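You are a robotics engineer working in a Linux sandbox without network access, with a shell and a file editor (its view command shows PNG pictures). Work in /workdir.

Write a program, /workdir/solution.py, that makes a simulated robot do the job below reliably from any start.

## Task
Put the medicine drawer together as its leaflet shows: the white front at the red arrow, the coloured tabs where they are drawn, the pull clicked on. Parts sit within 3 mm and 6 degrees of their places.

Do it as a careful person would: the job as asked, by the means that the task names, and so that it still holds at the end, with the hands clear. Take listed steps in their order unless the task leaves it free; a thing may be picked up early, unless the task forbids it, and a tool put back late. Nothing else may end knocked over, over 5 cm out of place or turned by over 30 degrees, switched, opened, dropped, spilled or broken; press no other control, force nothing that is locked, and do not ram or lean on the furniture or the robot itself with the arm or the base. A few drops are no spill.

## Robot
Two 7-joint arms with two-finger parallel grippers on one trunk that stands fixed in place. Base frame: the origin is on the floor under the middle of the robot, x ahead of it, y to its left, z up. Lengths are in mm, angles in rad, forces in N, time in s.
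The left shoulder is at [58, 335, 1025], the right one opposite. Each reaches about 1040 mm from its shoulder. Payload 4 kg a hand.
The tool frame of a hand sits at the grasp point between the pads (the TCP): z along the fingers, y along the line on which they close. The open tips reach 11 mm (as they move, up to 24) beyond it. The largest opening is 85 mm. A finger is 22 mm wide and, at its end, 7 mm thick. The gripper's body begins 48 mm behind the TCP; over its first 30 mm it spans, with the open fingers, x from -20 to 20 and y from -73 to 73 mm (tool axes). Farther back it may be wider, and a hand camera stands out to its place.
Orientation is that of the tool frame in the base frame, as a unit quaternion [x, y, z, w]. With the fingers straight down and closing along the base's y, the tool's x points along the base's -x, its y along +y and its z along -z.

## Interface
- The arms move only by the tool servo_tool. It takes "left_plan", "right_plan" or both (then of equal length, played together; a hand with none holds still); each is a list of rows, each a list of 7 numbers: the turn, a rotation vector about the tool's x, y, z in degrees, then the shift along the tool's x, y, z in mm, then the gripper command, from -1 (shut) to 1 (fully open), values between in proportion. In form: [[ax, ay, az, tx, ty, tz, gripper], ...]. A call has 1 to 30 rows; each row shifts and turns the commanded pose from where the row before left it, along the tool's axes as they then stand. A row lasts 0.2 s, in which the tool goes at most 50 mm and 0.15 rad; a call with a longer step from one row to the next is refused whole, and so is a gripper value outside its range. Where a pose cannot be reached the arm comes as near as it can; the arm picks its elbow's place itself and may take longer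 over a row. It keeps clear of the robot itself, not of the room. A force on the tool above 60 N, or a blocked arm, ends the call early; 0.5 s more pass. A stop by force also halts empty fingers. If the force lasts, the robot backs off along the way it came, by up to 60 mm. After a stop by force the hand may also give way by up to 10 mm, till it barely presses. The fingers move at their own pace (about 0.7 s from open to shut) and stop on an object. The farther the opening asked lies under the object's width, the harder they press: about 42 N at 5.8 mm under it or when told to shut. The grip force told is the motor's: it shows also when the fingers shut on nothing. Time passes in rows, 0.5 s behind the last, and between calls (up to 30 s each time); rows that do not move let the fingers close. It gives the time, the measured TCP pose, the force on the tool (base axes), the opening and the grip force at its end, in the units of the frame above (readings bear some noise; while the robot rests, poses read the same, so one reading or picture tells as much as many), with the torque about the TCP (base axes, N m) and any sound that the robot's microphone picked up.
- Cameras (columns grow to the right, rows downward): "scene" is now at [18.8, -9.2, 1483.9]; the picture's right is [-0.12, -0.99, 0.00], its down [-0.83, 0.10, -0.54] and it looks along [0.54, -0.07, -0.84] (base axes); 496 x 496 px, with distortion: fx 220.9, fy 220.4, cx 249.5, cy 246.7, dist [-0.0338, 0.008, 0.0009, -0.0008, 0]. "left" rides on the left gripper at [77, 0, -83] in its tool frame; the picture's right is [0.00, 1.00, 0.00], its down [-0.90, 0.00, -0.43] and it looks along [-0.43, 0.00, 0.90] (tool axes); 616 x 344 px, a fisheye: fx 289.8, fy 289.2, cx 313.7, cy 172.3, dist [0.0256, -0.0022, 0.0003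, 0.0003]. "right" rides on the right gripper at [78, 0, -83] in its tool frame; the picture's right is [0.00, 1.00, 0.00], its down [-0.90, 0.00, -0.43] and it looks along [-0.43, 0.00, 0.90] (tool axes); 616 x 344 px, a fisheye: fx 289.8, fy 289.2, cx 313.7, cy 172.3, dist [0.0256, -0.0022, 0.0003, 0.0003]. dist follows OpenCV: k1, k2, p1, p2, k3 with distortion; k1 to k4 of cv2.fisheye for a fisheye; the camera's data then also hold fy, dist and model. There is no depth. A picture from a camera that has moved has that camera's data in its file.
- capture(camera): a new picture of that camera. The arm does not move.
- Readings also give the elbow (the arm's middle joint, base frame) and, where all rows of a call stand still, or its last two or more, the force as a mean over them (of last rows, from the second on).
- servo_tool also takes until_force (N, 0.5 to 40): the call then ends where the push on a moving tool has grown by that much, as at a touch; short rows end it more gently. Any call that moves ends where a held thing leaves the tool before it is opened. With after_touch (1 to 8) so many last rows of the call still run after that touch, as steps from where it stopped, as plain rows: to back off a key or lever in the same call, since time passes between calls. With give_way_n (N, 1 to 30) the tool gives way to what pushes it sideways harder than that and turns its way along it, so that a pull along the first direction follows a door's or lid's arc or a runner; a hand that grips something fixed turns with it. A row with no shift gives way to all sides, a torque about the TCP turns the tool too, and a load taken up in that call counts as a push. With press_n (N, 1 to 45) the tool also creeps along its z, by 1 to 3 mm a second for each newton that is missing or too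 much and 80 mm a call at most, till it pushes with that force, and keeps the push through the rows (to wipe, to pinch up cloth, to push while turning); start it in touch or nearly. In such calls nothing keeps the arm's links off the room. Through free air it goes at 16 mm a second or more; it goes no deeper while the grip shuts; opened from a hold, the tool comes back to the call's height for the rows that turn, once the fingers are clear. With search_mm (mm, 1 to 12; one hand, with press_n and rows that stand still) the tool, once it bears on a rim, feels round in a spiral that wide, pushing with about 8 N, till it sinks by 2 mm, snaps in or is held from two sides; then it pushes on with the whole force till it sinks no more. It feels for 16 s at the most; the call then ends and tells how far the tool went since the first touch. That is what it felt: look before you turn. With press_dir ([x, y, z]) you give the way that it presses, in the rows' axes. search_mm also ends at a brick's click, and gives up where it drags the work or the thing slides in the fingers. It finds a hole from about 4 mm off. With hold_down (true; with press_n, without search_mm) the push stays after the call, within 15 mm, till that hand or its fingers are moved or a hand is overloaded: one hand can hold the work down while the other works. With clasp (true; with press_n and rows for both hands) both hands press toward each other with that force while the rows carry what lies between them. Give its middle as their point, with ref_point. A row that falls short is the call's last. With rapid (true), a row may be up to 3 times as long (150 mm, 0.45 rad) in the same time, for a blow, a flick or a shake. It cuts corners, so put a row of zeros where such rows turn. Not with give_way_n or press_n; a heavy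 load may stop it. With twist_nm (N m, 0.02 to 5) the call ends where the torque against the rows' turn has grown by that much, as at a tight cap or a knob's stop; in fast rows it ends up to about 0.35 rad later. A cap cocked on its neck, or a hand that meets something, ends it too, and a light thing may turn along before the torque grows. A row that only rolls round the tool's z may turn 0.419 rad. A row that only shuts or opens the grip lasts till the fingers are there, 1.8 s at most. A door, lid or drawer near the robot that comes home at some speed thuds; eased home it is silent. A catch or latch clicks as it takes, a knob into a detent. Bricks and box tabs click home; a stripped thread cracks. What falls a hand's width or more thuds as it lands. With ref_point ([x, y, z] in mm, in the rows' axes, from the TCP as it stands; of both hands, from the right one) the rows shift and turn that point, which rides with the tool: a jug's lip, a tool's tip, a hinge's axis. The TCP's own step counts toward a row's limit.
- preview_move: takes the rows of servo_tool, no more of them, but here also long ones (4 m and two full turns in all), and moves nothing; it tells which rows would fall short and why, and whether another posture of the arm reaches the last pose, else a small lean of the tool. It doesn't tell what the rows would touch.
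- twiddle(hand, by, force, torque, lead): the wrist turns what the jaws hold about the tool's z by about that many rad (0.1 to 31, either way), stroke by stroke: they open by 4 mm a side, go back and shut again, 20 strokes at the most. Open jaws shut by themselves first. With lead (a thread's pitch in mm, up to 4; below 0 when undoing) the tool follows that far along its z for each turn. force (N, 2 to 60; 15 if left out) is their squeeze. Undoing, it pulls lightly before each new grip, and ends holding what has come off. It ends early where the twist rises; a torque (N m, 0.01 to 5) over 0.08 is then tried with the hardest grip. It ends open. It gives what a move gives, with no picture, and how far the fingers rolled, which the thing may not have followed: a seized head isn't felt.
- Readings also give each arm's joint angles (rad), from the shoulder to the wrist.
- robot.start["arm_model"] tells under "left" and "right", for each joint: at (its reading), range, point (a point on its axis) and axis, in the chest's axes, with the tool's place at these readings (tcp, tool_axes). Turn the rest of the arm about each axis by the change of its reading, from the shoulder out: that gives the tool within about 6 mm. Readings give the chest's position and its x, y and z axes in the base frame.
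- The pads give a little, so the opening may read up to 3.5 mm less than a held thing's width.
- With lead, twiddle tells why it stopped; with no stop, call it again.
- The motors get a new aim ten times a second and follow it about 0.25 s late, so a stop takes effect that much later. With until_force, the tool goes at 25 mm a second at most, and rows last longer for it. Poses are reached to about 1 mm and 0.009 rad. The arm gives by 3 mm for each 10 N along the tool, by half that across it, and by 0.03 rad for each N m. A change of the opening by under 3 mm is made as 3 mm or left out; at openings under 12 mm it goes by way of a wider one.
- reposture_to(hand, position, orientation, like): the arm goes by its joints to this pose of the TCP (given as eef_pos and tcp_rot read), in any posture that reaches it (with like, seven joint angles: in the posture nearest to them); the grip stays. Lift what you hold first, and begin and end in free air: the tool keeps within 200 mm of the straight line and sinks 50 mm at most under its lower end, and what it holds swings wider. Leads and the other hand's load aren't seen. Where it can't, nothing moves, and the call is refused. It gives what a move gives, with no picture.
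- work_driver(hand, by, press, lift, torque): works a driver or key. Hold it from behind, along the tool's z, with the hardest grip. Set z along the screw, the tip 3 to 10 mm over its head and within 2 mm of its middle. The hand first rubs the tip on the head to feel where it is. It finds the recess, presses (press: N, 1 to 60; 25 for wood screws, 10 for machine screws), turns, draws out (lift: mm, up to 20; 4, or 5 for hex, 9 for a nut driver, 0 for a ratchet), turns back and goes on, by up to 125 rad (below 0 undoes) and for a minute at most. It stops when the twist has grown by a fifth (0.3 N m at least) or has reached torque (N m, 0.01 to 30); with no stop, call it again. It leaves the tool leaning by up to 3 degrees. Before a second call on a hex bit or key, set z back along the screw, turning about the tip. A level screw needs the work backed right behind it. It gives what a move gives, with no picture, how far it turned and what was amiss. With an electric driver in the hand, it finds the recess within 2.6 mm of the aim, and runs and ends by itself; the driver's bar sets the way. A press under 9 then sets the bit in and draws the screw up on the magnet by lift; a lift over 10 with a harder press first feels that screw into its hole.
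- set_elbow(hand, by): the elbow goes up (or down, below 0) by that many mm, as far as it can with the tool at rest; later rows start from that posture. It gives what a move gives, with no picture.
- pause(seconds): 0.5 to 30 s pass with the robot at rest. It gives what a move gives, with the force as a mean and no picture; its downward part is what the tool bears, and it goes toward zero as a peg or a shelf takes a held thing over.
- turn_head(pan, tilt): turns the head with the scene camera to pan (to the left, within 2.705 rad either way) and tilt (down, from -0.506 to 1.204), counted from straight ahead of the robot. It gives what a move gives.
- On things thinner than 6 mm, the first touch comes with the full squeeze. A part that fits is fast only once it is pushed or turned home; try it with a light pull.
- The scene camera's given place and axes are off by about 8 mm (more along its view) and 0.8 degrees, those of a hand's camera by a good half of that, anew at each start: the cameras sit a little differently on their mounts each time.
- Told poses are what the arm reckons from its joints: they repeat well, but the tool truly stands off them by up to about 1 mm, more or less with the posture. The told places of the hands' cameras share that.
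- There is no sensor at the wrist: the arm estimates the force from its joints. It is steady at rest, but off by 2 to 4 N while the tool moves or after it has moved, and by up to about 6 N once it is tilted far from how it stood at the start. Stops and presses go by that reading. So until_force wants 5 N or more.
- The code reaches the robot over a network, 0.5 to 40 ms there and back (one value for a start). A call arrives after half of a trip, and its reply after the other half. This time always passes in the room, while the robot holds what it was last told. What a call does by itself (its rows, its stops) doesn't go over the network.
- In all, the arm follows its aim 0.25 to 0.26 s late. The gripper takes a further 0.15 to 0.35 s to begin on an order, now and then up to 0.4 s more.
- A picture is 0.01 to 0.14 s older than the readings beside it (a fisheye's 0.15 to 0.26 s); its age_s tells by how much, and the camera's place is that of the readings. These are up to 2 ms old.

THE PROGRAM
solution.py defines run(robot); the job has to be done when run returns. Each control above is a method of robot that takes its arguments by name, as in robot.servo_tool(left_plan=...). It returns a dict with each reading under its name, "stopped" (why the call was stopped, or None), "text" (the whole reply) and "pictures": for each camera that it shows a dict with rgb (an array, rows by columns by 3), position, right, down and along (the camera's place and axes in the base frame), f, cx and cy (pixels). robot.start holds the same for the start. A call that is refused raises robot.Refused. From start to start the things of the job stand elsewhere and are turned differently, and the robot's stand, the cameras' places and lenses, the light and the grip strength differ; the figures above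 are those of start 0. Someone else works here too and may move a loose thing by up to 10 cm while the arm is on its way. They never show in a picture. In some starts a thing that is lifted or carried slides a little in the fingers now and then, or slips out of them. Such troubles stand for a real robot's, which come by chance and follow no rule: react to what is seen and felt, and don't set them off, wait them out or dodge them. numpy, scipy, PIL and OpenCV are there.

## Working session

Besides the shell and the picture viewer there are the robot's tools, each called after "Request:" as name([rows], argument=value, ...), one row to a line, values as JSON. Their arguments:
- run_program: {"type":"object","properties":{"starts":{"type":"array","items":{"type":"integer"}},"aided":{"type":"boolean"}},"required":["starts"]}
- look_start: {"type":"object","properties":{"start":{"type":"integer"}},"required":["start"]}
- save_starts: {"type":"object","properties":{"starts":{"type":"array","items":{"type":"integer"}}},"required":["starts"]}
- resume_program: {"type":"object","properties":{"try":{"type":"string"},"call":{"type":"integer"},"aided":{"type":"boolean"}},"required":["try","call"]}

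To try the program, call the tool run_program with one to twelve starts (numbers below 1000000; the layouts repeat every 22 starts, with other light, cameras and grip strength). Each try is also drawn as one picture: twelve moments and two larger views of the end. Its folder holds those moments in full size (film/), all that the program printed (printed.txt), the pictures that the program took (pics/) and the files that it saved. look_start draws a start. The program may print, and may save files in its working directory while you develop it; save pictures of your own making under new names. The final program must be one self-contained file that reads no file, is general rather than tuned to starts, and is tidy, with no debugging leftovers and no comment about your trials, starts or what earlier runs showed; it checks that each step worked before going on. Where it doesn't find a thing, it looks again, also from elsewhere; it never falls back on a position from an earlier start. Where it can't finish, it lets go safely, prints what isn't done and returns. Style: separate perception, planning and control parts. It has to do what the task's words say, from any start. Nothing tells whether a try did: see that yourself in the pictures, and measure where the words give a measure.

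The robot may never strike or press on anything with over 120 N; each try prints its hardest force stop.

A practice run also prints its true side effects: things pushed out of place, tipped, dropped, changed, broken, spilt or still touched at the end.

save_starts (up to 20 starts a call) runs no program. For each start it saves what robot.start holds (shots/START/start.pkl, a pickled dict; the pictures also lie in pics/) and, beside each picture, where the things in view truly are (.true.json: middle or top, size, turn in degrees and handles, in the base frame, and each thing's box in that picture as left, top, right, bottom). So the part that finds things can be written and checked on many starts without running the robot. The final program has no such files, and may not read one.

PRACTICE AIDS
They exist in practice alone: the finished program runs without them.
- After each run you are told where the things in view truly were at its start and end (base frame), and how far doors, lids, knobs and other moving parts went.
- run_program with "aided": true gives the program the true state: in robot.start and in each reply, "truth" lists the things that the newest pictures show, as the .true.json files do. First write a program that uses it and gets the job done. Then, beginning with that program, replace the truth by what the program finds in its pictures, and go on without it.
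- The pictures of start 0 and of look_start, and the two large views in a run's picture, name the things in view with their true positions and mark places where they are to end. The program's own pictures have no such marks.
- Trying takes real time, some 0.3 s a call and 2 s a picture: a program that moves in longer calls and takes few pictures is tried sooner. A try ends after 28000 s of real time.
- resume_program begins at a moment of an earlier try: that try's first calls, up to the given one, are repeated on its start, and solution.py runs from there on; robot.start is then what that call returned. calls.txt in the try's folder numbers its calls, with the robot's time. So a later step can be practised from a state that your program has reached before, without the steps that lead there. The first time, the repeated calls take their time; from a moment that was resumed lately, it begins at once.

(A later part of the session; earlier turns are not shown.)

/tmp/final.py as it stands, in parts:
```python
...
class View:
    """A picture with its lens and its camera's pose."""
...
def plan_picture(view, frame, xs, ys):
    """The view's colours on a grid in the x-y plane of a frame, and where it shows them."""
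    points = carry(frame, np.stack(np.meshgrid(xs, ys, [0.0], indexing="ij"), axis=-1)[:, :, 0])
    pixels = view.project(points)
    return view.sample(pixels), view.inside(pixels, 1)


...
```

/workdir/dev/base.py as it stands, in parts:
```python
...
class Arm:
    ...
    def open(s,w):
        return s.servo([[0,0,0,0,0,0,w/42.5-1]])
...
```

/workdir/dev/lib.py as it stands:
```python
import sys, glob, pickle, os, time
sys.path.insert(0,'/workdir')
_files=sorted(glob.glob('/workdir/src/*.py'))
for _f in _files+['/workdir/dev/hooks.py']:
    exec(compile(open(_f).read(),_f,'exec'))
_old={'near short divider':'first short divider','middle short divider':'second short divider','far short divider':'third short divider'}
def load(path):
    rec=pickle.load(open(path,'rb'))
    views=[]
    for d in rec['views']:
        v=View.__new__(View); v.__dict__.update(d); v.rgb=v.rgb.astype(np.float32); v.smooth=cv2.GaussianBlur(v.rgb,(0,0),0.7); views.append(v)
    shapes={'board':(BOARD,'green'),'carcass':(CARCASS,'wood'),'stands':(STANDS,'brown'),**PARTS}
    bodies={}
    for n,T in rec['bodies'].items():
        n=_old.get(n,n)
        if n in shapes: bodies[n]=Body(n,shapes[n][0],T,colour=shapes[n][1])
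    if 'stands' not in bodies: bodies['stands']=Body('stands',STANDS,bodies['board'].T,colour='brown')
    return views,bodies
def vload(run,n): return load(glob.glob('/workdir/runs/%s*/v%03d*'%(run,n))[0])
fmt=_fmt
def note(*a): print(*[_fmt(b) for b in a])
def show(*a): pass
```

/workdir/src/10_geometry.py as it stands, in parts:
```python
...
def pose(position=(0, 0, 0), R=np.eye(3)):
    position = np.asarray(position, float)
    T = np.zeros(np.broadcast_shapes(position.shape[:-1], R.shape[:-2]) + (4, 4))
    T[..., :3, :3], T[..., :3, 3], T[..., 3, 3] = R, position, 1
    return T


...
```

Request:
run_program(starts=[20,21,44,45,46,47,48,49,50,51,52,53])

```text
start 20: the program ran to its end; ended at 625 s after 319 calls; force stops 0; side effects: none; picture: runs/039_start20/film.png
truly, at the start (base frame, mm): drawer front middle [560.0, 225.0, 786.0], turned -90.0 degrees; drawer back middle [620.0, 225.0, 776.0], turned 90.0 degrees; long divider middle [680.0, -115.0, 774.0], turned 0.0 degrees; short divider middle [680.0, 225.0, 774.0], turned -90.0 degrees; red index tab middle [680.0, -180.0, 775.0], turned -90.0 degrees; short divider middle [800.0, 225.0, 774.0], turned -90.0 degrees; yellow index tab middle [740.0, -180.0, 775.0], turned -90.0 degrees; short divider middle [740.0, 225.0, 774.0], turned -90.0 degrees; blue index tab middle [800.0, -180.0, 775.0], turned -90.0 degrees; name plate middle [670.0, -248.0, 769.0], turned -90.0 degrees; teal pull middle [540.0, -203.0, 765.0], turned 157.0 degrees; medicine drawer carcass middle [690.0, 20.0, 778.0], turned -90.0 degrees; drawer parts board middle [680.0, 20.0, 760.0], turned -90.0 degrees; folded green t-shirt middle [661.0, -425.0, 771.0], turned -89.0 degrees;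 plaster pack middle [565.0, 420.0, 748.0], turned -87.0 degrees; folded green t-shirt middle [660.0, -434.0, 750.0], turned -91.0 degrees
truly, at the end (base frame, mm): drawer front middle [591.0, 20.0, 791.0], turned -90.0 degrees; drawer back middle [791.0, 20.0, 781.0], turned 90.0 degrees; long divider middle [691.0, 20.0, 779.0], turned 0.0 degrees; short divider middle [741.0, 21.0, 779.0], turned -90.0 degrees; red index tab middle [642.0, 56.0, 804.0], turned -89.0 degrees; short divider middle [641.0, 20.0, 779.0], turned -90.0 degrees; yellow index tab middle [691.0, -14.0, 804.0], turned -90.0 degrees; short divider middle [691.0, 21.0, 779.0], turned -90.0 degrees; blue index tab middle [741.0, 57.0, 804.0], turned -91.0 degrees; name plate middle [582.0, 21.0, 809.0], turned -90.0 degrees; teal pull middle [581.0, 20.0, 806.0], turned -90.0 degrees; plaster pack middle [565.0, 420.0, 748.0], turned -87.0 degrees; folded green t-shirt middle [661.0, -425.0, 771.0], turned -89.0 degrees; gauze pack middle [640.0, 415.0, 748.0], turned -94.0 degrees; folded green t-shirt middle [660.0, -434.0, 750.0], turned -91.0 degrees; ointment pack middle [715.0, 420.0, 748.0], turned -88.0 degrees
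Try 1 for the third short divider: the part slipped out of the fingers.
The drawer is put together.

start 21: the program ran to its end; ended at 479 s after 275 calls; force stops 0; side effects: none; picture: runs/039_start21/film.png
truly, at the start (base frame, mm): drawer front middle [560.0, 175.0, 786.0], turned -90.0 degrees; drawer back middle [620.0, 175.0, 776.0], turned 90.0 degrees; long divider middle [680.0, -165.0, 774.0], turned 0.0 degrees; short divider middle [680.0, 175.0, 774.0], turned -90.0 degrees; red index tab middle [680.0, -230.0, 775.0], turned -90.0 degrees; short divider middle [800.0, 175.0, 774.0], turned -90.0 degrees; yellow index tab middle [740.0, -230.0, 775.0], turned -90.0 degrees; short divider middle [740.0, 175.0, 774.0], turned -90.0 degrees; blue index tab middle [800.0, -230.0, 775.0], turned -90.0 degrees; name plate middle [670.0, -298.0, 769.0], turned -90.0 degrees; teal pull middle [558.0, -242.0, 771.0], turned 72.0 degrees; folded green t-shirt middle [661.0, -475.0, 771.0], turned -89.0 degrees; folded green t-shirt middle [660.0, -484.0, 750.0], turned -91.0 degrees; medicine drawer carcass middle [690.0, -30.0, 778.0], turned -90.0 degrees; drawer parts board middle [680.0, -30.0, 760.0], turned -90.0 degrees
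truly, at the end (base frame, mm): drawer front middle [591.0, -29.0, 791.0], turned -90.0 degrees; drawer back middle [791.0, -30.0, 781.0], turned 90.0 degrees; long divider middle [691.0, -30.0, 779.0], turned 0.0 degrees; short divider middle [741.0, -29.0, 779.0], turned -90.0 degrees; red index tab middle [641.0, 6.0, 804.0], turned -89.0 degrees; short divider middle [641.0, -29.0, 779.0], turned -90.0 degrees; yellow index tab middle [691.0, -66.0, 804.0], turned -90.0 degrees; short divider middle [691.0, -30.0, 779.0], turned -90.0 degrees; blue index tab middle [741.0, 7.0, 804.0], turned -91.0 degrees; name plate middle [581.0, -30.0, 809.0], turned -90.0 degrees; teal pull middle [580.0, -29.0, 806.0], turned -90.0 degrees; plaster pack middle [565.0, 370.0, 748.0], turned -87.0 degrees; folded green t-shirt middle [661.0, -475.0, 771.0], turned -89.0 degrees; gauze pack middle [640.0, 365.0, 748.0], turned -94.0 degrees; folded green t-shirt middle [660.0, -484.0, 750.0], turned -91.0 degrees; ointment pack middle [715.0, 370.0, 748.0], turned -88.0 degrees
The drawer is put together.

start 44: the program ran to its end; ended at 463 s after 265 calls; force stops 0; side effects: none; picture: runs/039_start44/film.png
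truly, at the start (base frame, mm): drawer front middle [560.0, 225.0, 786.0], turned -90.0 degrees; drawer back middle [620.0, 225.0, 776.0], turned 90.0 degrees; long divider middle [680.0, -115.0, 774.0], turned 0.0 degrees; short divider middle [680.0, 225.0, 774.0], turned -90.0 degrees; red index tab middle [680.0, -180.0, 775.0], turned -90.0 degrees; short divider middle [800.0, 225.0, 774.0], turned -90.0 degrees; yellow index tab middle [740.0, -180.0, 775.0], turned -90.0 degrees; short divider middle [740.0, 225.0, 774.0], turned -90.0 degrees; blue index tab middle [800.0, -180.0, 775.0], turned -90.0 degrees; name plate middle [670.0, -248.0, 769.0], turned -90.0 degrees; teal pull middle [580.0, -205.0, 779.0], turned -90.0 degrees; folded green t-shirt middle [661.0, -425.0, 771.0], turned -89.0 degrees; medicine drawer carcass middle [690.0, 20.0, 778.0], turned -90.0 degrees; folded green t-shirt middle [660.0, -434.0, 750.0], turned -91.0 degrees; drawer parts board middle [680.0, 20.0, 760.0], turned -90.0 degrees
truly, at the end (base frame, mm): drawer front middle [591.0, 19.0, 791.0], turned -90.0 degrees; drawer back middle [792.0, 20.0, 781.0], turned 90.0 degrees; long divider middle [691.0, 20.0, 779.0], turned 0.0 degrees; short divider middle [741.0, 20.0, 779.0], turned -90.0 degrees; red index tab middle [641.0, 55.0, 804.0], turned -89.0 degrees; short divider middle [642.0, 19.0, 779.0], turned -90.0 degrees; yellow index tab middle [692.0, -17.0, 804.0], turned -90.0 degrees; short divider middle [692.0, 19.0, 779.0], turned -90.0 degrees; blue index tab middle [741.0, 57.0, 804.0], turned -90.0 degrees; name plate middle [582.0, 19.0, 809.0], turned -90.0 degrees; teal pull middle [581.0, 19.0, 806.0], turned -90.0 degrees; plaster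 pack middle [565.0, 420.0, 748.0], turned -87.0 degrees; folded green t-shirt middle [661.0, -425.0, 771.0], turned -89.0 degrees; gauze pack middle [640.0, 415.0, 748.0], turned -94.0 degrees; folded green t-shirt middle [660.0, -434.0, 750.0], turned -91.0 degrees; ointment pack middle [715.0, 420.0, 748.0], turned -88.0 degrees
The drawer is put together.

start 45: the program ran to its end; ended at 649 s after 331 calls; force stops 0; side effects: none; picture: runs/039_start45/film.png
truly, at the start (base frame, mm): drawer front middle [560.0, 225.0, 786.0], turned -90.0 degrees; drawer back middle [620.0, 225.0, 776.0], turned 90.0 degrees; long divider middle [680.0, -115.0, 774.0], turned 0.0 degrees; short divider middle [680.0, 225.0, 774.0], turned -90.0 degrees; red index tab middle [680.0, -180.0, 775.0], turned -90.0 degrees; short divider middle [800.0, 225.0, 774.0], turned -90.0 degrees; yellow index tab middle [740.0, -180.0, 775.0], turned -90.0 degrees; short divider middle [740.0, 225.0, 774.0], turned -90.0 degrees; blue index tab middle [800.0, -180.0, 775.0], turned -90.0 degrees; name plate middle [670.0, -248.0, 769.0], turned -90.0 degrees; teal pull middle [580.0, -205.0, 779.0], turned -90.0 degrees; folded green t-shirt middle [661.0, -425.0, 771.0], turned -89.0 degrees; folded green t-shirt middle [660.0, -434.0, 750.0], turned -91.0 degrees; medicine drawer carcass middle [690.0, 20.0, 778.0], turned -90.0 degrees; drawer parts board middle [680.0, 20.0, 760.0], turned -90.0 degrees
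truly, at the end (base frame, mm): drawer front middle [592.0, 19.0, 791.0], turned -90.0 degrees; drawer back middle [792.0, 19.0, 781.0], turned 90.0 degrees; long divider middle [692.0, 19.0, 779.0], turned 0.0 degrees; short divider middle [742.0, 19.0, 779.0], turned -90.0 degrees; red index tab middle [642.0, 55.0, 804.0], turned -89.0 degrees; short divider middle [642.0, 19.0, 779.0], turned -90.0 degrees; yellow index tab middle [692.0, -17.0, 804.0], turned -89.0 degrees; short divider middle [692.0, 19.0, 779.0], turned -90.0 degrees; blue index tab middle [742.0, 55.0, 804.0], turned -90.0 degrees; name plate middle [582.0, 19.0, 809.0], turned -90.0 degrees; teal pull middle [581.0, 19.0, 806.0], turned -90.0 degrees; plaster pack middle [565.0, 420.0, 748.0], turned -87.0 degrees; folded green t-shirt middle [661.0, -425.0, 771.0], turned -89.0 degrees; gauze pack middle [640.0, 415.0, 748.0], turned -94.0 degrees; folded green t-shirt middle [660.0, -434.0, 750.0], turned -91.0 degrees; ointment pack middle [715.0, 420.0, 748.0], turned -88.0 degrees
Try 1 for the name plate: the part slipped out of the fingers.
Try 2 for the name plate: the part slipped out of the fingers.
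The drawer is put together.

start 46: the program ran to its end; ended at 444 s after 267 calls; force stops 0; side effects: none; picture: runs/039_start46/film.png
truly, at the start (base frame, mm): drawer front middle [560.0, 225.0, 786.0], turned -90.0 degrees; drawer back middle [620.0, 225.0, 776.0], turned 90.0 degrees; long divider middle [680.0, -115.0, 774.0], turned 0.0 degrees; short divider middle [680.0, 225.0, 774.0], turned -90.0 degrees; red index tab middle [680.0, -180.0, 775.0], turned -90.0 degrees; short divider middle [800.0, 225.0, 774.0], turned -90.0 degrees; yellow index tab middle [740.0, -180.0, 775.0], turned -90.0 degrees; short divider middle [740.0, 225.0, 774.0], turned -90.0 degrees; blue index tab middle [800.0, -180.0, 775.0], turned -90.0 degrees; name plate middle [670.0, -248.0, 769.0], turned -90.0 degrees; teal pull middle [580.0, -205.0, 779.0], turned -90.0 degrees; medicine drawer carcass middle [690.0, 20.0, 778.0], turned -90.0 degrees; drawer parts board middle [680.0, 20.0, 760.0], turned -90.0 degrees; folded green t-shirt middle [661.0, -425.0, 771.0], turned -89.0 degrees; plaster pack middle [565.0, 420.0, 748.0], turned -87.0 degrees; folded green t-shirt middle [660.0, -434.0, 750.0], turned -91.0 degrees
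truly, at the end (base frame, mm): drawer front middle [590.0, 19.0, 791.0], turned -90.0 degrees; drawer back middle [791.0, 20.0, 781.0], turned 90.0 degrees; long divider middle [691.0, 19.0, 779.0], turned 0.0 degrees; short divider middle [741.0, 20.0, 779.0], turned -90.0 degrees; red index tab middle [641.0, 55.0, 804.0], turned -89.0 degrees; short divider middle [641.0, 19.0, 779.0], turned -90.0 degrees; yellow index tab middle [691.0, -16.0, 804.0], turned -90.0 degrees; short divider middle [691.0, 19.0, 779.0], turned -90.0 degrees; blue index tab middle [741.0, 56.0, 804.0], turned -90.0 degrees; name plate middle [581.0, 19.0, 809.0], turned -90.0 degrees; teal pull middle [580.0, 18.0, 806.0], turned -90.0 degrees; plaster pack middle [565.0, 420.0, 748.0], turned -87.0 degrees; folded green t-shirt middle [661.0, -425.0, 771.0], turned -89.0 degrees; gauze pack middle [640.0, 415.0, 748.0], turned -94.0 degrees; folded green t-shirt middle [660.0, -434.0, 750.0], turned -91.0 degrees; ointment pack middle [715.0, 420.0, 748.0], turned -88.0 degrees
The drawer is put together.

start 47: the program ran to its end; ended at 556 s after 279 calls; force stops 0; side effects: none; picture: runs/039_start47/film.png
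truly, at the start (base frame, mm): drawer front middle [560.0, 225.0, 786.0], turned -90.0 degrees; drawer back middle [620.0, 225.0, 776.0], turned 90.0 degrees; long divider middle [680.0, -115.0, 774.0], turned 0.0 degrees; short divider middle [680.0, 225.0, 774.0], turned -90.0 degrees; red index tab middle [680.0, -180.0, 775.0], turned -90.0 degrees; short divider middle [800.0, 225.0, 774.0], turned -90.0 degrees; yellow index tab middle [740.0, -180.0, 775.0], turned -90.0 degrees; short divider middle [740.0, 225.0, 774.0], turned -90.0 degrees; blue index tab middle [800.0, -180.0, 775.0], turned -90.0 degrees; name plate middle [670.0, -248.0, 769.0], turned -90.0 degrees; teal pull middle [580.0, -205.0, 779.0], turned -90.0 degrees; folded green t-shirt middle [661.0, -425.0, 771.0], turned -89.0 degrees; folded green t-shirt middle [660.0, -434.0, 750.0], turned -91.0 degrees; medicine drawer carcass middle [690.0, 20.0, 778.0], turned -90.0 degrees; drawer parts board middle [680.0, 20.0, 760.0], turned -90.0 degrees; plaster pack middle [565.0, 420.0, 748.0], turned -87.0 degrees
truly, at the end (base frame, mm): drawer front middle [593.0, 19.0, 791.0], turned -90.0 degrees; drawer back middle [793.0, 19.0, 781.0], turned 90.0 degrees; long divider middle [693.0, 19.0, 779.0], turned 0.0 degrees; short divider middle [743.0, 20.0, 779.0], turned -90.0 degrees; red index tab middle [643.0, 55.0, 804.0], turned -89.0 degrees; short divider middle [643.0, 19.0, 779.0], turned -90.0 degrees; yellow index tab middle [694.0, -17.0, 804.0], turned -89.0 degrees; short divider middle [693.0, 20.0, 779.0], turned -90.0 degrees; blue index tab middle [743.0, 56.0, 804.0], turned -90.0 degrees; name plate middle [584.0, 19.0, 809.0], turned -90.0 degrees; teal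 pull middle [583.0, 19.0, 806.0], turned -90.0 degrees; plaster pack middle [565.0, 420.0, 748.0], turned -87.0 degrees; folded green t-shirt middle [661.0, -425.0, 771.0], turned -89.0 degrees; gauze pack middle [640.0, 415.0, 748.0], turned -94.0 degrees; folded green t-shirt middle [660.0, -434.0, 750.0], turned -91.0 degrees; ointment pack middle [715.0, 420.0, 748.0], turned -88.0 degrees
The drawer is put together.

start 48: the program ran to its end; ended at 551 s after 277 calls; force stops 0; side effects: none; picture: runs/039_start48/film.png
truly, at the start (base frame, mm): drawer front middle [560.0, 225.0, 786.0], turned -90.0 degrees; drawer back middle [620.0, 225.0, 776.0], turned 90.0 degrees; long divider middle [680.0, -115.0, 774.0], turned 0.0 degrees; short divider middle [680.0, 225.0, 774.0], turned -90.0 degrees; red index tab middle [680.0, -180.0, 775.0], turned -90.0 degrees; short divider middle [800.0, 225.0, 774.0], turned -90.0 degrees; yellow index tab middle [740.0, -180.0, 775.0], turned -90.0 degrees; short divider middle [740.0, 225.0, 774.0], turned -90.0 degrees; blue index tab middle [800.0, -180.0, 775.0], turned -90.0 degrees; name plate middle [670.0, -248.0, 769.0], turned -90.0 degrees; teal pull middle [549.0, -202.0, 771.0], turned -46.0 degrees; folded green t-shirt middle [661.0, -425.0, 771.0], turned -89.0 degrees; folded green t-shirt middle [660.0, -433.0, 750.0], turned -91.0 degrees; medicine drawer carcass middle [690.0, 20.0, 778.0], turned -90.0 degrees; drawer parts board middle [680.0, 20.0, 760.0], turned -90.0 degrees; plaster pack middle [565.0, 420.0, 748.0], turned -87.0 degrees
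truly, at the end (base frame, mm): drawer front middle [591.0, 18.0, 791.0], turned -90.0 degrees; drawer back middle [791.0, 20.0, 781.0], turned 90.0 degrees; long divider middle [691.0, 19.0, 779.0], turned 1.0 degrees; short divider middle [741.0, 20.0, 779.0], turned -90.0 degrees; red index tab middle [641.0, 54.0, 804.0], turned -89.0 degrees; short divider middle [641.0, 18.0, 779.0], turned -90.0 degrees; yellow index tab middle [691.0, -16.0, 804.0], turned -90.0 degrees; short divider middle [691.0, 19.0, 779.0], turned -90.0 degrees; blue index tab middle [740.0, 55.0, 804.0], turned -91.0 degrees; name plate middle [581.0, 18.0, 809.0], turned -90.0 degrees; teal pull middle [580.0, 18.0, 806.0], turned -90.0 degrees; plaster pack middle [565.0, 420.0, 748.0], turned -87.0 degrees; folded green t-shirt middle [661.0, -425.0, 771.0], turned -89.0 degrees; gauze pack middle [640.0, 415.0, 748.0], turned -94.0 degrees; folded green t-shirt middle [660.0, -433.0, 750.0], turned -91.0 degrees; ointment pack middle [715.0, 420.0, 748.0], turned -88.0 degrees
The drawer is put together.

start 49: the program ran to its end; ended at 471 s after 267 calls; force stops 0; side effects: none; picture: runs/039_start49/film.png
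truly, at the start (base frame, mm): drawer front middle [560.0, 275.0, 786.0], turned -90.0 degrees; drawer back middle [620.0, 275.0, 776.0], turned 90.0 degrees; long divider middle [680.0, -65.0, 774.0], turned 0.0 degrees; short divider middle [680.0, 275.0, 774.0], turned -90.0 degrees; red index tab middle [680.0, -130.0, 775.0], turned -90.0 degrees; short divider middle [800.0, 275.0, 774.0], turned -90.0 degrees; yellow index tab middle [740.0, -130.0, 775.0], turned -90.0 degrees; short divider middle [740.0, 275.0, 774.0], turned -90.0 degrees; blue index tab middle [800.0, -130.0, 775.0], turned -90.0 degrees; name plate middle [670.0, -198.0, 769.0], turned -90.0 degrees; teal pull middle [561.0, -173.0, 771.0], turned -67.0 degrees; medicine drawer carcass middle [690.0, 70.0, 778.0], turned -90.0 degrees; drawer parts board middle [680.0, 70.0, 760.0], turned -90.0 degrees; plaster pack middle [565.0, 470.0, 748.0], turned -87.0 degrees; gauze pack middle [640.0, 465.0, 748.0], turned -94.0 degrees; ointment pack middle [715.0, 470.0, 748.0], turned -88.0 degrees
truly, at the end (base frame, mm): drawer front middle [591.0, 69.0, 791.0], turned -90.0 degrees; drawer back middle [792.0, 70.0, 781.0], turned 90.0 degrees; long divider middle [691.0, 70.0, 779.0], turned 0.0 degrees; short divider middle [741.0, 70.0, 779.0], turned -90.0 degrees; red index tab middle [641.0, 105.0, 804.0], turned -89.0 degrees; short divider middle [642.0, 69.0, 779.0], turned -90.0 degrees; yellow index tab middle [692.0, 34.0, 804.0], turned -90.0 degrees; short divider middle [692.0, 70.0, 779.0], turned -90.0 degrees; blue index tab middle [741.0, 107.0, 804.0], turned -91.0 degrees; name plate middle [582.0, 69.0, 809.0], turned -90.0 degrees; teal pull middle [581.0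, 69.0, 806.0], turned -90.0 degrees; plaster pack middle [565.0, 470.0, 748.0], turned -87.0 degrees; folded green t-shirt middle [661.0, -375.0, 771.0], turned -89.0 degrees; gauze pack middle [640.0, 465.0, 748.0], turned -94.0 degrees; folded green t-shirt middle [660.0, -384.0, 750.0], turned -91.0 degrees; ointment pack middle [715.0, 470.0, 748.0], turned -88.0 degrees
The drawer is put together.

start 50: the program ran to its end; ended at 548 s after 273 calls; force stops 0; side effects: none; picture: runs/039_start50/film.png
truly, at the start (base frame, mm): drawer front middle [560.0, 175.0, 786.0], turned -90.0 degrees; drawer back middle [620.0, 175.0, 776.0], turned 90.0 degrees; long divider middle [680.0, -165.0, 774.0], turned 0.0 degrees; short divider middle [680.0, 175.0, 774.0], turned -90.0 degrees; red index tab middle [680.0, -230.0, 775.0], turned -90.0 degrees; short divider middle [800.0, 175.0, 774.0], turned -90.0 degrees; yellow index tab middle [740.0, -230.0, 775.0], turned -90.0 degrees; short divider middle [740.0, 175.0, 774.0], turned -90.0 degrees; blue index tab middle [800.0, -230.0, 775.0], turned -90.0 degrees; name plate middle [670.0, -298.0, 769.0], turned -90.0 degrees; teal pull middle [576.0, -217.0, 775.0], turned -117.0 degrees; folded green t-shirt middle [661.0, -475.0, 771.0], turned -89.0 degrees; folded green t-shirt middle [660.0, -484.0, 750.0], turned -91.0 degrees; plaster pack middle [565.0, 370.0, 748.0], turned -87.0 degrees; gauze pack middle [640.0, 365.0, 748.0], turned -94.0 degrees; medicine drawer carcass middle [690.0, -30.0, 778.0], turned -90.0 degrees
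truly, at the end (base frame, mm): drawer front middle [590.0, -30.0, 791.0], turned -90.0 degrees; drawer back middle [791.0, -30.0, 781.0], turned 90.0 degrees; long divider middle [691.0, -30.0, 779.0], turned 0.0 degrees; short divider middle [741.0, -30.0, 779.0], turned -90.0 degrees; red index tab middle [641.0, 7.0, 804.0], turned -89.0 degrees; short divider middle [641.0, -30.0, 779.0], turned -90.0 degrees; yellow index tab middle [691.0, -66.0, 804.0], turned -90.0 degrees; short divider middle [691.0, -30.0, 779.0], turned -90.0 degrees; blue index tab middle [741.0, 6.0, 804.0], turned -90.0 degrees; name plate middle [581.0, -30.0, 809.0], turned -90.0 degrees; teal pull middle [580.0, -30.0, 806.0], turned -90.0 degrees; plaster pack middle [565.0, 370.0, 748.0], turned -87.0 degrees; folded green t-shirt middle [661.0, -475.0, 771.0], turned -89.0 degrees; gauze pack middle [640.0, 365.0, 748.0], turned -94.0 degrees; folded green t-shirt middle [660.0, -484.0, 750.0], turned -91.0 degrees; ointment pack middle [715.0, 370.0, 748.0], turned -88.0 degrees
The drawer is put together.

start 51: the program ran to its end; ended at 905 s after 423 calls; force stops 0; side effects: none; picture: runs/039_start51/film.png
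truly, at the start (base frame, mm): drawer front middle [560.0, 225.0, 786.0], turned -90.0 degrees; drawer back middle [620.0, 225.0, 776.0], turned 90.0 degrees; long divider middle [680.0, -115.0, 774.0], turned 0.0 degrees; short divider middle [680.0, 225.0, 774.0], turned -90.0 degrees; red index tab middle [680.0, -180.0, 775.0], turned -90.0 degrees; short divider middle [800.0, 225.0, 774.0], turned -90.0 degrees; yellow index tab middle [740.0, -180.0, 775.0], turned -90.0 degrees; short divider middle [740.0, 225.0, 774.0], turned -90.0 degrees; blue index tab middle [800.0, -180.0, 775.0], turned -90.0 degrees; name plate middle [670.0, -248.0, 769.0], turned -90.0 degrees; teal pull middle [580.0, -205.0, 779.0], turned -90.0 degrees; folded green t-shirt middle [661.0, -425.0, 771.0], turned -89.0 degrees; medicine drawer carcass middle [690.0, 20.0, 778.0], turned -90.0 degrees; drawer parts board middle [680.0, 20.0, 760.0], turned -90.0 degrees; folded green t-shirt middle [660.0, -434.0, 750.0], turned -91.0 degrees; plaster pack middle [565.0, 420.0, 748.0], turned -87.0 degrees
truly, at the end (base frame, mm): drawer front middle [591.0, 19.0, 791.0], turned -90.0 degrees; drawer back middle [791.0, 19.0, 781.0], turned 90.0 degrees; long divider middle [691.0, 19.0, 779.0], turned 0.0 degrees; short divider middle [741.0, 20.0, 779.0], turned -90.0 degrees; red index tab middle [641.0, 54.0, 804.0], turned -90.0 degrees; short divider middle [641.0, 19.0, 779.0], turned -90.0 degrees; yellow index tab middle [691.0, -17.0, 804.0], turned -90.0 degrees; short divider middle [691.0, 19.0, 779.0], turned -90.0 degrees; blue index tab middle [741.0, 56.0, 804.0], turned -91.0 degrees; name plate middle [582.0, 20.0, 809.0], turned -90.0 degrees; teal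 pull middle [581.0, 19.0, 806.0], turned -90.0 degrees; plaster pack middle [565.0, 420.0, 748.0], turned -87.0 degrees; folded green t-shirt middle [661.0, -425.0, 771.0], turned -89.0 degrees; gauze pack middle [640.0, 415.0, 748.0], turned -94.0 degrees; folded green t-shirt middle [660.0, -434.0, 750.0], turned -91.0 degrees; ointment pack middle [715.0, 420.0, 748.0], turned -88.0 degrees
Try 1 for the name plate: the part slipped out of the fingers.
Try 2 for the name plate: the fingers did not get hold of the name plate.
Try 3 for the name plate: the fingers did not get hold of the name plate.
Try 4 for the name plate: the fingers did not get hold of the name plate.
Try 5 for the name plate: the part slipped out of the fingers.
Try 6 for the name plate: the part slipped out of the fingers.
The drawer is put together.

start 52: the program ran to its end; ended at 441 s after 272 calls; force stops 0; side effects: none; picture: runs/039_start52/film.png
truly, at the start (base frame, mm): drawer front middle [560.0, 225.0, 786.0], turned -90.0 degrees; drawer back middle [620.0, 225.0, 776.0], turned 90.0 degrees; long divider middle [680.0, -115.0, 774.0], turned 0.0 degrees; short divider middle [680.0, 225.0, 774.0], turned -90.0 degrees; red index tab middle [680.0, -180.0, 775.0], turned -90.0 degrees; short divider middle [800.0, 225.0, 774.0], turned -90.0 degrees; yellow index tab middle [740.0, -180.0, 775.0], turned -90.0 degrees; short divider middle [740.0, 225.0, 774.0], turned -90.0 degrees; blue index tab middle [800.0, -180.0, 775.0], turned -90.0 degrees; name plate middle [670.0, -248.0, 769.0], turned -90.0 degrees; teal pull middle [580.0, -205.0, 779.0], turned -90.0 degrees; medicine drawer carcass middle [690.0, 20.0, 778.0], turned -90.0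 degrees; drawer parts board middle [680.0, 20.0, 760.0], turned -90.0 degrees; plaster pack middle [565.0, 420.0, 748.0], turned -87.0 degrees; gauze pack middle [640.0, 415.0, 748.0], turned -94.0 degrees; folded green t-shirt middle [661.0, -425.0, 771.0], turned -89.0 degrees
truly, at the end (base frame, mm): drawer front middle [591.0, 20.0, 791.0], turned -90.0 degrees; drawer back middle [792.0, 19.0, 781.0], turned 90.0 degrees; long divider middle [691.0, 20.0, 779.0], turned 0.0 degrees; short divider middle [741.0, 20.0, 779.0], turned -90.0 degrees; red index tab middle [642.0, 55.0, 804.0], turned -89.0 degrees; short divider middle [642.0, 19.0, 779.0], turned -90.0 degrees; yellow index tab middle [692.0, -15.0, 804.0], turned -90.0 degrees; short divider middle [692.0, 20.0, 779.0], turned -90.0 degrees; blue index tab middle [741.0, 56.0, 804.0], turned -91.0 degrees; name plate middle [582.0, 20.0, 809.0], turned -90.0 degrees; teal pull middle [581.0, 20.0, 806.0], turned -90.0 degrees; plaster pack middle [565.0, 420.0, 748.0], turned -87.0 degrees; folded green t-shirt middle [661.0, -425.0, 771.0], turned -89.0 degrees; gauze pack middle [640.0, 415.0, 748.0], turned -94.0 degrees; folded green t-shirt middle [660.0, -434.0, 750.0], turned -91.0 degrees; ointment pack middle [715.0, 420.0, 748.0], turned -88.0 degrees
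The drawer is put together.

start 53: the program ran to its end; ended at 527 s after 277 calls; force stops 0; side effects: none; picture: runs/039_start53/film.png
truly, at the start (base frame, mm): drawer front middle [560.0, 275.0, 786.0], turned -90.0 degrees; drawer back middle [620.0, 275.0, 776.0], turned 90.0 degrees; long divider middle [680.0, -65.0, 774.0], turned 0.0 degrees; short divider middle [680.0, 275.0, 774.0], turned -90.0 degrees; red index tab middle [680.0, -130.0, 775.0], turned -90.0 degrees; short divider middle [800.0, 275.0, 774.0], turned -90.0 degrees; yellow index tab middle [740.0, -130.0, 775.0], turned -90.0 degrees; short divider middle [740.0, 275.0, 774.0], turned -90.0 degrees; blue index tab middle [800.0, -130.0, 775.0], turned -90.0 degrees; name plate middle [670.0, -198.0, 769.0], turned -90.0 degrees; teal pull middle [604.0, -115.0, 776.0], turned 94.0 degrees; folded green t-shirt middle [661.0, -375.0, 771.0], turned -89.0 degrees; folded green t-shirt middle [660.0, -384.0, 750.0], turned -91.0 degrees; plaster pack middle [565.0, 470.0, 748.0], turned -87.0 degrees
truly, at the end (base frame, mm): drawer front middle [591.0, 69.0, 791.0], turned -90.0 degrees; drawer back middle [792.0, 70.0, 781.0], turned 90.0 degrees; long divider middle [691.0, 69.0, 779.0], turned 0.0 degrees; short divider middle [742.0, 70.0, 779.0], turned -90.0 degrees; red index tab middle [642.0, 105.0, 804.0], turned -89.0 degrees; short divider middle [642.0, 69.0, 779.0], turned -90.0 degrees; yellow index tab middle [692.0, 34.0, 804.0], turned -90.0 degrees; short divider middle [692.0, 69.0, 779.0], turned -90.0 degrees; blue index tab middle [742.0, 106.0, 804.0], turned -90.0 degrees; name plate middle [582.0, 69.0, 809.0], turned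 -89.0 degrees; teal pull middle [581.0, 69.0, 806.0], turned -89.0 degrees; plaster pack middle [565.0, 470.0, 748.0], turned -87.0 degrees; folded green t-shirt middle [661.0, -375.0, 771.0], turned -89.0 degrees; gauze pack middle [640.0, 465.0, 748.0], turned -94.0 degrees; folded green t-shirt middle [660.0, -384.0, 750.0], turned -91.0 degrees; ointment pack middle [715.0, 470.0, 748.0], turned -88.0 degrees
The drawer is put together.
```

```bash
cd /workdir; ls runs/039_start51 runs/039_start51/film; ls runs/039_start51/pics | tail -8; python3 -c "
from PIL import Image; import glob
for f in sorted(glob.glob('runs/039_start51/film/*'))[-3:]: print(f,Image.open(f).size)"
```

```text
runs/039_start51:
calls.txt
film
film.png
pics
printed.txt
solution.py

runs/039_start51/film:
00_0s.png
01_44s.png
02_83s.png
03_106s.png
04_153s.png
05_195s.png
06_274s.png
07_342s.png
08_500s.png
09_638s.png
10_834s.png
11_905s.png
467_left.json
467_left.png
468_right.json
468_right.png
470_left.json
470_left.png
471_right.json
471_right.png
runs/039_start51/film/09_638s.png (640, 400)
runs/039_start51/film/10_834s.png (640, 400)
runs/039_start51/film/11_905s.png (640, 400)
```

View /workdir/runs/039_start51/film.png

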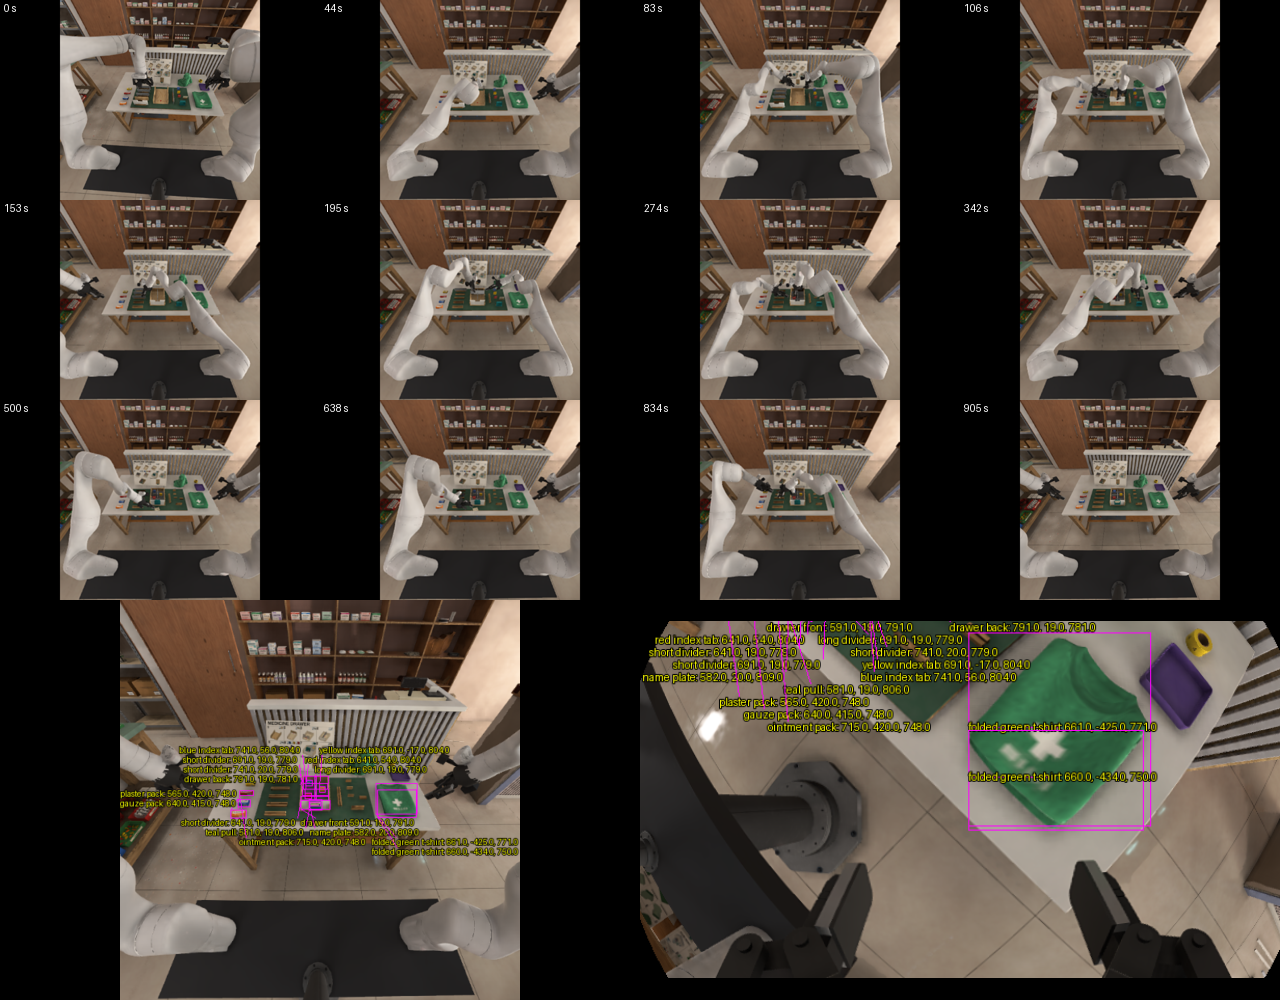

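```bash
cd /workdir/dev && cat > plate_end.py <<'EOF'
# plate_end.py out.png RUN:x,y ... : the last views of the seated plate, rectified to its front face
from lib import *
import json
from PIL import Image
rows=[]
for a in sys.argv[2:]:
    r,xy=a.split(':'); x,y=map(float,xy.split(','))
    best=[]
    for f in sorted(glob.glob('/workdir/runs/%s/pics/*.json'%r))[-8:-4]:
        d=json.load(open(f)); d['rgb']=np.array(Image.open(f[:-4]+'png').convert('RGB')); v=View(d,'x')
        im,_=plan_picture(v,pose((x-1,y,809),np.c_[-Z,-Y,-X]),np.arange(-32,32,.4),np.arange(-42,42,.4))
        best.append(im[...,::-1].clip(0,255).astype(np.uint8).copy())
    im=np.hstack(best[::2]); cv2.putText(im,r,(3,14),0,0.45,(0,255,255),1); rows.append(im)
while len(rows)%3: rows.append(rows[0]*0)
cv2.imwrite(sys.argv[1],np.vstack([np.hstack(rows[i:i+3]) for i in range(0,len(rows),3)]))
EOF
python3 plate_end.py /tmp/a.png 039_start20:582,21 039_start21:581,-30 039_start44:582,19 039_start45:582,19 039_start46:581,19 039_start47:584,19 039_start48:581,18 039_start49:582,69 039_start50:581,-30 039_start51:582,20 039_start52:582,20 039_start53:582,69
```

```text
(no output)
```

View /tmp/a.png

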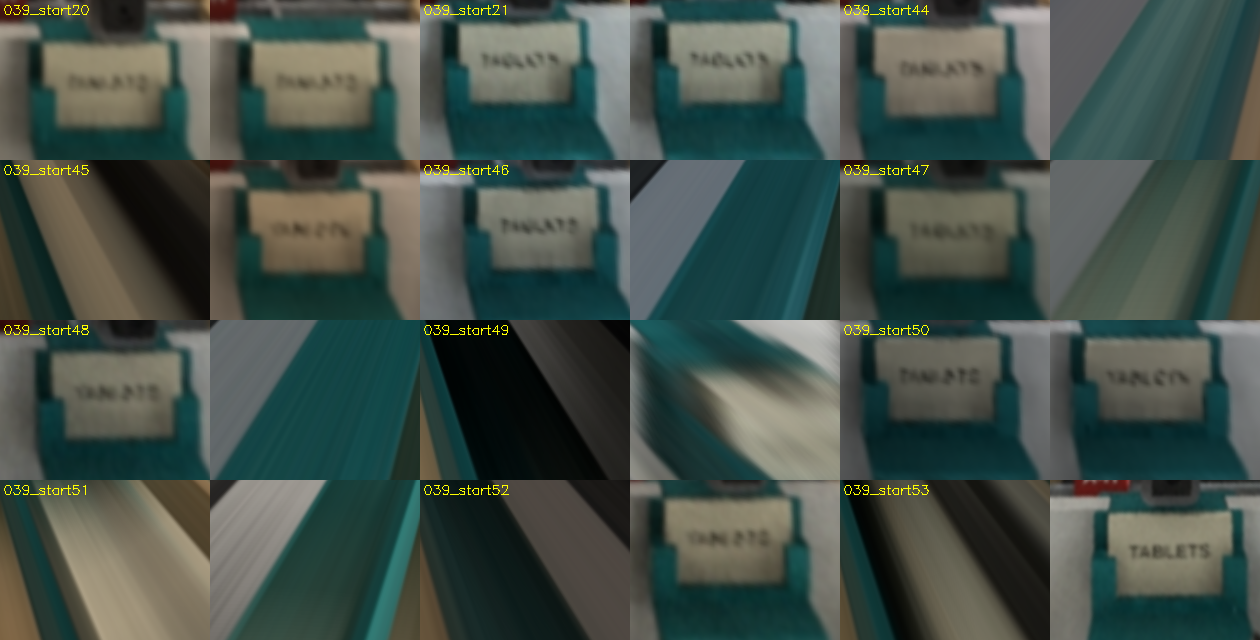

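```bash
cd /workdir/dev && sed -e 's/\[-8:-4\]/[-10:-4]/; s/best\[::2\]/best/; s/len(rows)%3/len(rows)%1/; s/rows\[i:i+3\]/rows[i:i+1]/; s/len(rows),3)/len(rows),1)/' plate_end.py > /tmp/pe.py && cp /tmp/pe.py pe2.py && python3 pe2.py /tmp/a.png 039_start49:582,69 039_start51:582,20 039_start45:582,19; cd ..; awk '{print $1,$2,$4}' runs/039_start51/calls.txt | sed -n '236,423p' | awk '{printf "%s:%s%s ", $1, $2, ($3=="capture"?"c":"")}'
```

```text
236:390.1 237:391.4 238:392.8 239:396.4 240:397.8 241:398.7 242:403.9 243:403.9c 244:404.0c 245:408.5 246:408.6c 247:408.6c 248:431.6 249:431.7c 250:435.1 251:435.1c 252:440.0 253:440.1c 254:456.9 255:456.9c 256:458.1 257:459.8 258:460.9 259:462.3 260:463.8 261:465.1 262:467.6 263:469.3 264:470.7 265:473.2 266:473.3c 267:473.3c 268:477.9 269:477.9c 270:478.0c 271:500.1 272:500.1c 273:503.5 274:503.5c 275:508.3 276:508.4c 277:524.4 278:524.5c 279:525.7 280:527.4 281:528.5 282:529.8 283:531.4 284:533.2 285:535.2 286:537.0 287:538.3 288:540.9 289:540.9c 290:541.0c 291:545.5 292:545.5c 293:545.6c 294:567.7 295:567.8c 296:571.1 297:571.2c 298:576.0 299:576.0c 300:589.0 301:589.0c 302:590.3 303:591.9 304:593.0 305:594.4 306:596.1 307:597.5 308:599.3 309:601.0 310:602.4 311:608.7 312:608.7c 313:608.8c 314:613.4 315:613.4c 316:613.4c 317:637.9 318:637.9c 319:641.3 320:641.3c 321:645.5 322:645.6c 323:662.0 324:662.0c 325:663.2 326:664.9 327:666.0 328:667.4 329:669.1 330:670.4 331:672.3 332:673.9 333:675.6 334:678.2 335:679.8 336:681.5 337:684.1 338:684.1c 339:684.2c 340:688.8 341:688.8c 342:688.9c 343:712.3 344:712.4c 345:715.8 346:715.8c 347:720.0 348:720.0c 349:734.1 350:734.2c 351:736.2 352:737.9 353:739.0 354:740.3 355:741.9 356:743.2 357:745.0 358:747.2 359:749.4 360:750.4 361:752.4 362:754.1 363:755.9 364:762.5 365:764.7 366:764.8c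 367:764.8c 368:769.4 369:769.4c 370:769.5c 371:792.3 372:792.3c 373:795.7 374:795.8c 375:800.0 376:800.0c 377:816.5 378:816.5c 379:817.8 380:819.4 381:820.8 382:822.3 383:823.6 384:825.7 385:827.1 386:834.1 387:834.2c 388:834.2c 389:836.9 390:838.6 391:840.1 392:841.5 393:842.8 394:849.4 395:849.4c 396:849.5c 397:853.7 398:855.3 399:855.3c 400:855.4c 401:858.8 402:859.9 403:862.1 404:863.1 405:864.5 406:865.6 407:865.6c 408:865.7c 409:874.1 410:875.1 411:877.0 412:879.1 413:880.5 414:880.5c 415:880.6c 416:888.1 417:890.6 418:890.7c 419:890.7c 420:895.3 421:895.3c 422:895.4c 423:905.1 
```

View /tmp/a.png

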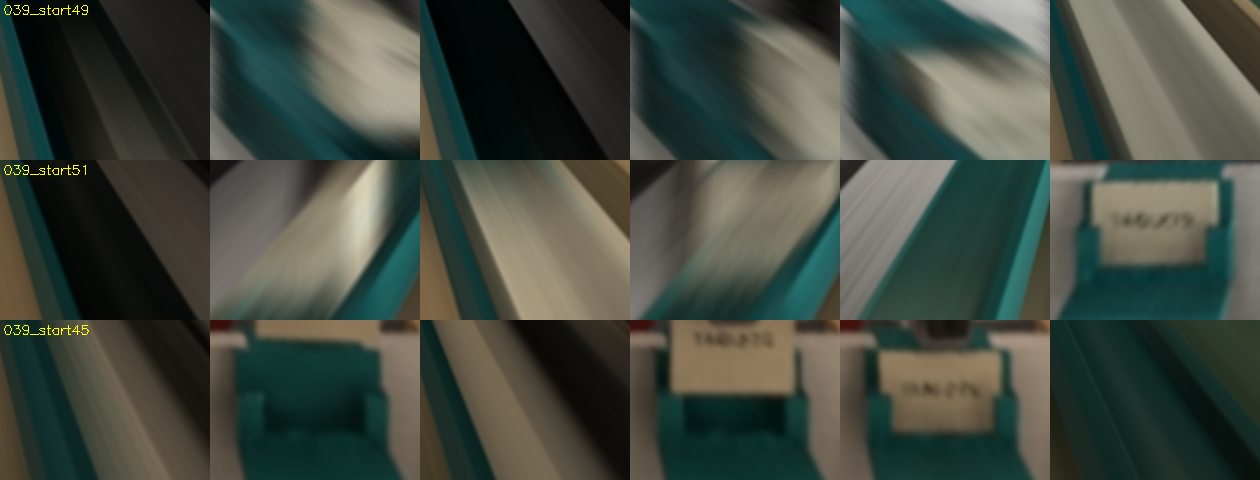

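```bash
cd /workdir/dev && ls ../runs/039_start51/pics/*.png | xargs -n1 basename | tr '\n' ' ' | sed 's/\.png//g; s/_left/l/g; s/_right/r/g' | cut -c300-; python3 - <<'EOF'
import json,glob
for f in sorted(glob.glob('/workdir/runs/039_start51/pics/*.json'))[-66:]:
    d=json.load(open(f)); print(f.split('/')[-1][:5],[round(v) for v in d['position']],[round(v,2) for v in d['along']],end=' | ')
EOF
```

```text
 191l 192r 194r 202r 203l 206r 207l 215l 216r 218r 225r 226l 230r 231l 238l 239r 242l 249l 250r 254l 255r 264l 265r 268r 278l 279r 282l 283r 286l 288r 290l 293r 304l 305r 307l 308r 311l 313r 315l 317r 329l 330r 332l 333r 336l 338r 340l 342l 354l 355r 357l 358r 361l 363r 365l 367r 382l 383r 385l 386r 389l 391r 393l 395l 412l 413r 415l 416r 419l 421r 423l 425r 435r 436l 443l 444r 447l 448r 455l 456r 463l 464r 467l 468r 470l 471r 
255_r [390, -56, 969] [0.8, 0.33, -0.51] | 264_l [590, -32, 949] [0.0, 0.2, -0.98] | 265_r [389, -56, 969] [0.8, 0.33, -0.51] | 268_r [671, -171, 957] [-0.0, -0.43, -0.9] | 278_l [619, 178, 1091] [0.0, -0.0, -1.0] | 279_r [621, -141, 1091] [0.0, 0.0, -1.0] | 282_l [639, 321, 1022] [0.0, -0.53, -0.85] | 283_r [640, -280, 1022] [-0.0, 0.53, -0.85] | 286_l [591, 127, 888] [-0.43, -0.54, -0.73] | 288_r [595, -81, 886] [-0.43, 0.54, -0.73] | 290_l [442, 26, 907] [0.59, 0.03, -0.81] | 293_r [605, 45, 923] [-0.42, -0.12, -0.9] | 304_l [619, 176, 1091] [-0.0, 0.0, -1.0] | 305_r [620, -142, 1091] [0.0, -0.0, -1.0] | 307_l [638, 320, 1020] [0.0, -0.53, -0.85] | 308_r [640, -281, 1023] [0.0, 0.53, -0.85] | 311_l [577, 100, 910] [-0.33, -0.37, -0.87] | 313_r [594, -81, 885] [-0.43, 0.54, -0.73] | 315_l [444, 24, 908] [0.58, 0.04, -0.81] | 317_r [602, 42, 924] [-0.42, -0.12, -0.9] | 329_l [619, 176, 1091] [0.0, 0.0, -1.0] | 330_r [622, -143, 1090] [-0.0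, 0.0, -1.0] | 332_l [639, 319, 1020] [-0.0, -0.53, -0.85] | 333_r [640, -282, 1022] [-0.0, 0.53, -0.85] | 336_l [593, 132, 888] [-0.43, -0.54, -0.73] | 338_r [579, -49, 908] [-0.33, 0.37, -0.87] | 340_l [445, 30, 908] [0.58, 0.04, -0.81] | 342_l [456, 6, 926] [0.41, 0.13, -0.9] | 354_l [620, 177, 1092] [-0.0, 0.0, -1.0] | 355_r [621, -140, 1092] [0.0, -0.0, -1.0] | 357_l [640, 320, 1021] [0.0, -0.53, -0.85] | 358_r [641, -281, 1021] [0.0, 0.53, -0.85] | 361_l [590, 144, 888] [-0.43, -0.53, -0.73] | 363_r [592, -65, 887] [-0.43, 0.54, -0.73] | 365_l [448, 10, 909] [0.53, 0.23, -0.81] | 367_r [602, 60, 924] [-0.41, -0.13, -0.9] | 382_l [619, 176, 1091] [-0.0, 0.0, -1.0] | 383_r [621, -142, 1092] [-0.0, 0.0, -1.0] | 385_l [639, 319, 1021] [0.0, -0.53, -0.85] | 386_r [640, -282, 1021] [-0.0, 0.53, -0.85] | 389_l [588, 147, 889] [-0.43, -0.54, -0.73] | 391_r [589, -59, 885] [-0.43, 0.53, -0.73] | 393_l [445, 15, 908] [0.54, 0.23, -0.81] | 395_l [456, 24, 926] [0.41, 0.12, -0.9] | 412_l [618, 177, 1092] [0.01, 0.0, -1.0] | 413_r [622, -141, 1091] [-0.0, -0.0, -1.0] | 415_l [638, 319, 1020] [0.0, -0.53, -0.85] | 416_r [641, -282, 1021] [-0.0, 0.53, -0.85] | 419_l [588, 148, 888] [-0.43, -0.54, -0.72] | 421_r [590, -59, 885] [-0.43, 0.53, -0.73] | 423_l [446, 15, 908] [0.54, 0.24, -0.81] | 425_r [591, 65, 924] [-0.41, -0.14, -0.9] | 435_r [651, 91, 856] [-0.0, 0.94, -0.33] | 436_l [726, 340, 968] [-0.43, -0.64, -0.64] | 443_l [580, 97, 975] [-0.0, -0.44, -0.9] | 444_r [557, -125, 987] [0.1, 0.58, -0.81] | 447_l [582, 95, 952] [-0.01, -0.44, -0.9] | 448_r [557, -125, 987] [0.1, 0.58, -0.81] | 455_l [585, 95, 947] [-0.01, -0.43, -0.9] | 456_r [557, -125, 987] [0.1, 0.58, -0.81] | 463_l [583, -56, 957] [-0.02, 0.42, -0.91] | 464_r [386, -54, 976] [0.81, 0.3, -0.5] | 467_l [619, 177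, 1091] [-0.0, 0.0, -1.0] | 468_r [620, -141, 1091] [0.0, -0.0, -1.0] | 470_l [639, 320, 1021] [0.0, -0.53, -0.85] | 471_r [640, -280, 1020] [-0.0, 0.53, -0.85] | 
```

```bash
cd /workdir/dev && python3 - <<'EOF'
import cv2,glob,numpy as np
ims=[]
for n in (293,317,342,367,395,425):
    im=cv2.imread(glob.glob('/workdir/runs/039_start51/pics/%d_*.png'%n)[0]); cv2.putText(im,str(n),(3,14),0,0.5,(0,255,255),1); ims.append(im)
cv2.imwrite('/tmp/a.png',np.vstack([np.hstack(ims[i:i+2]) for i in (0,2,4)]))
EOF
```

```text
(no output)
```

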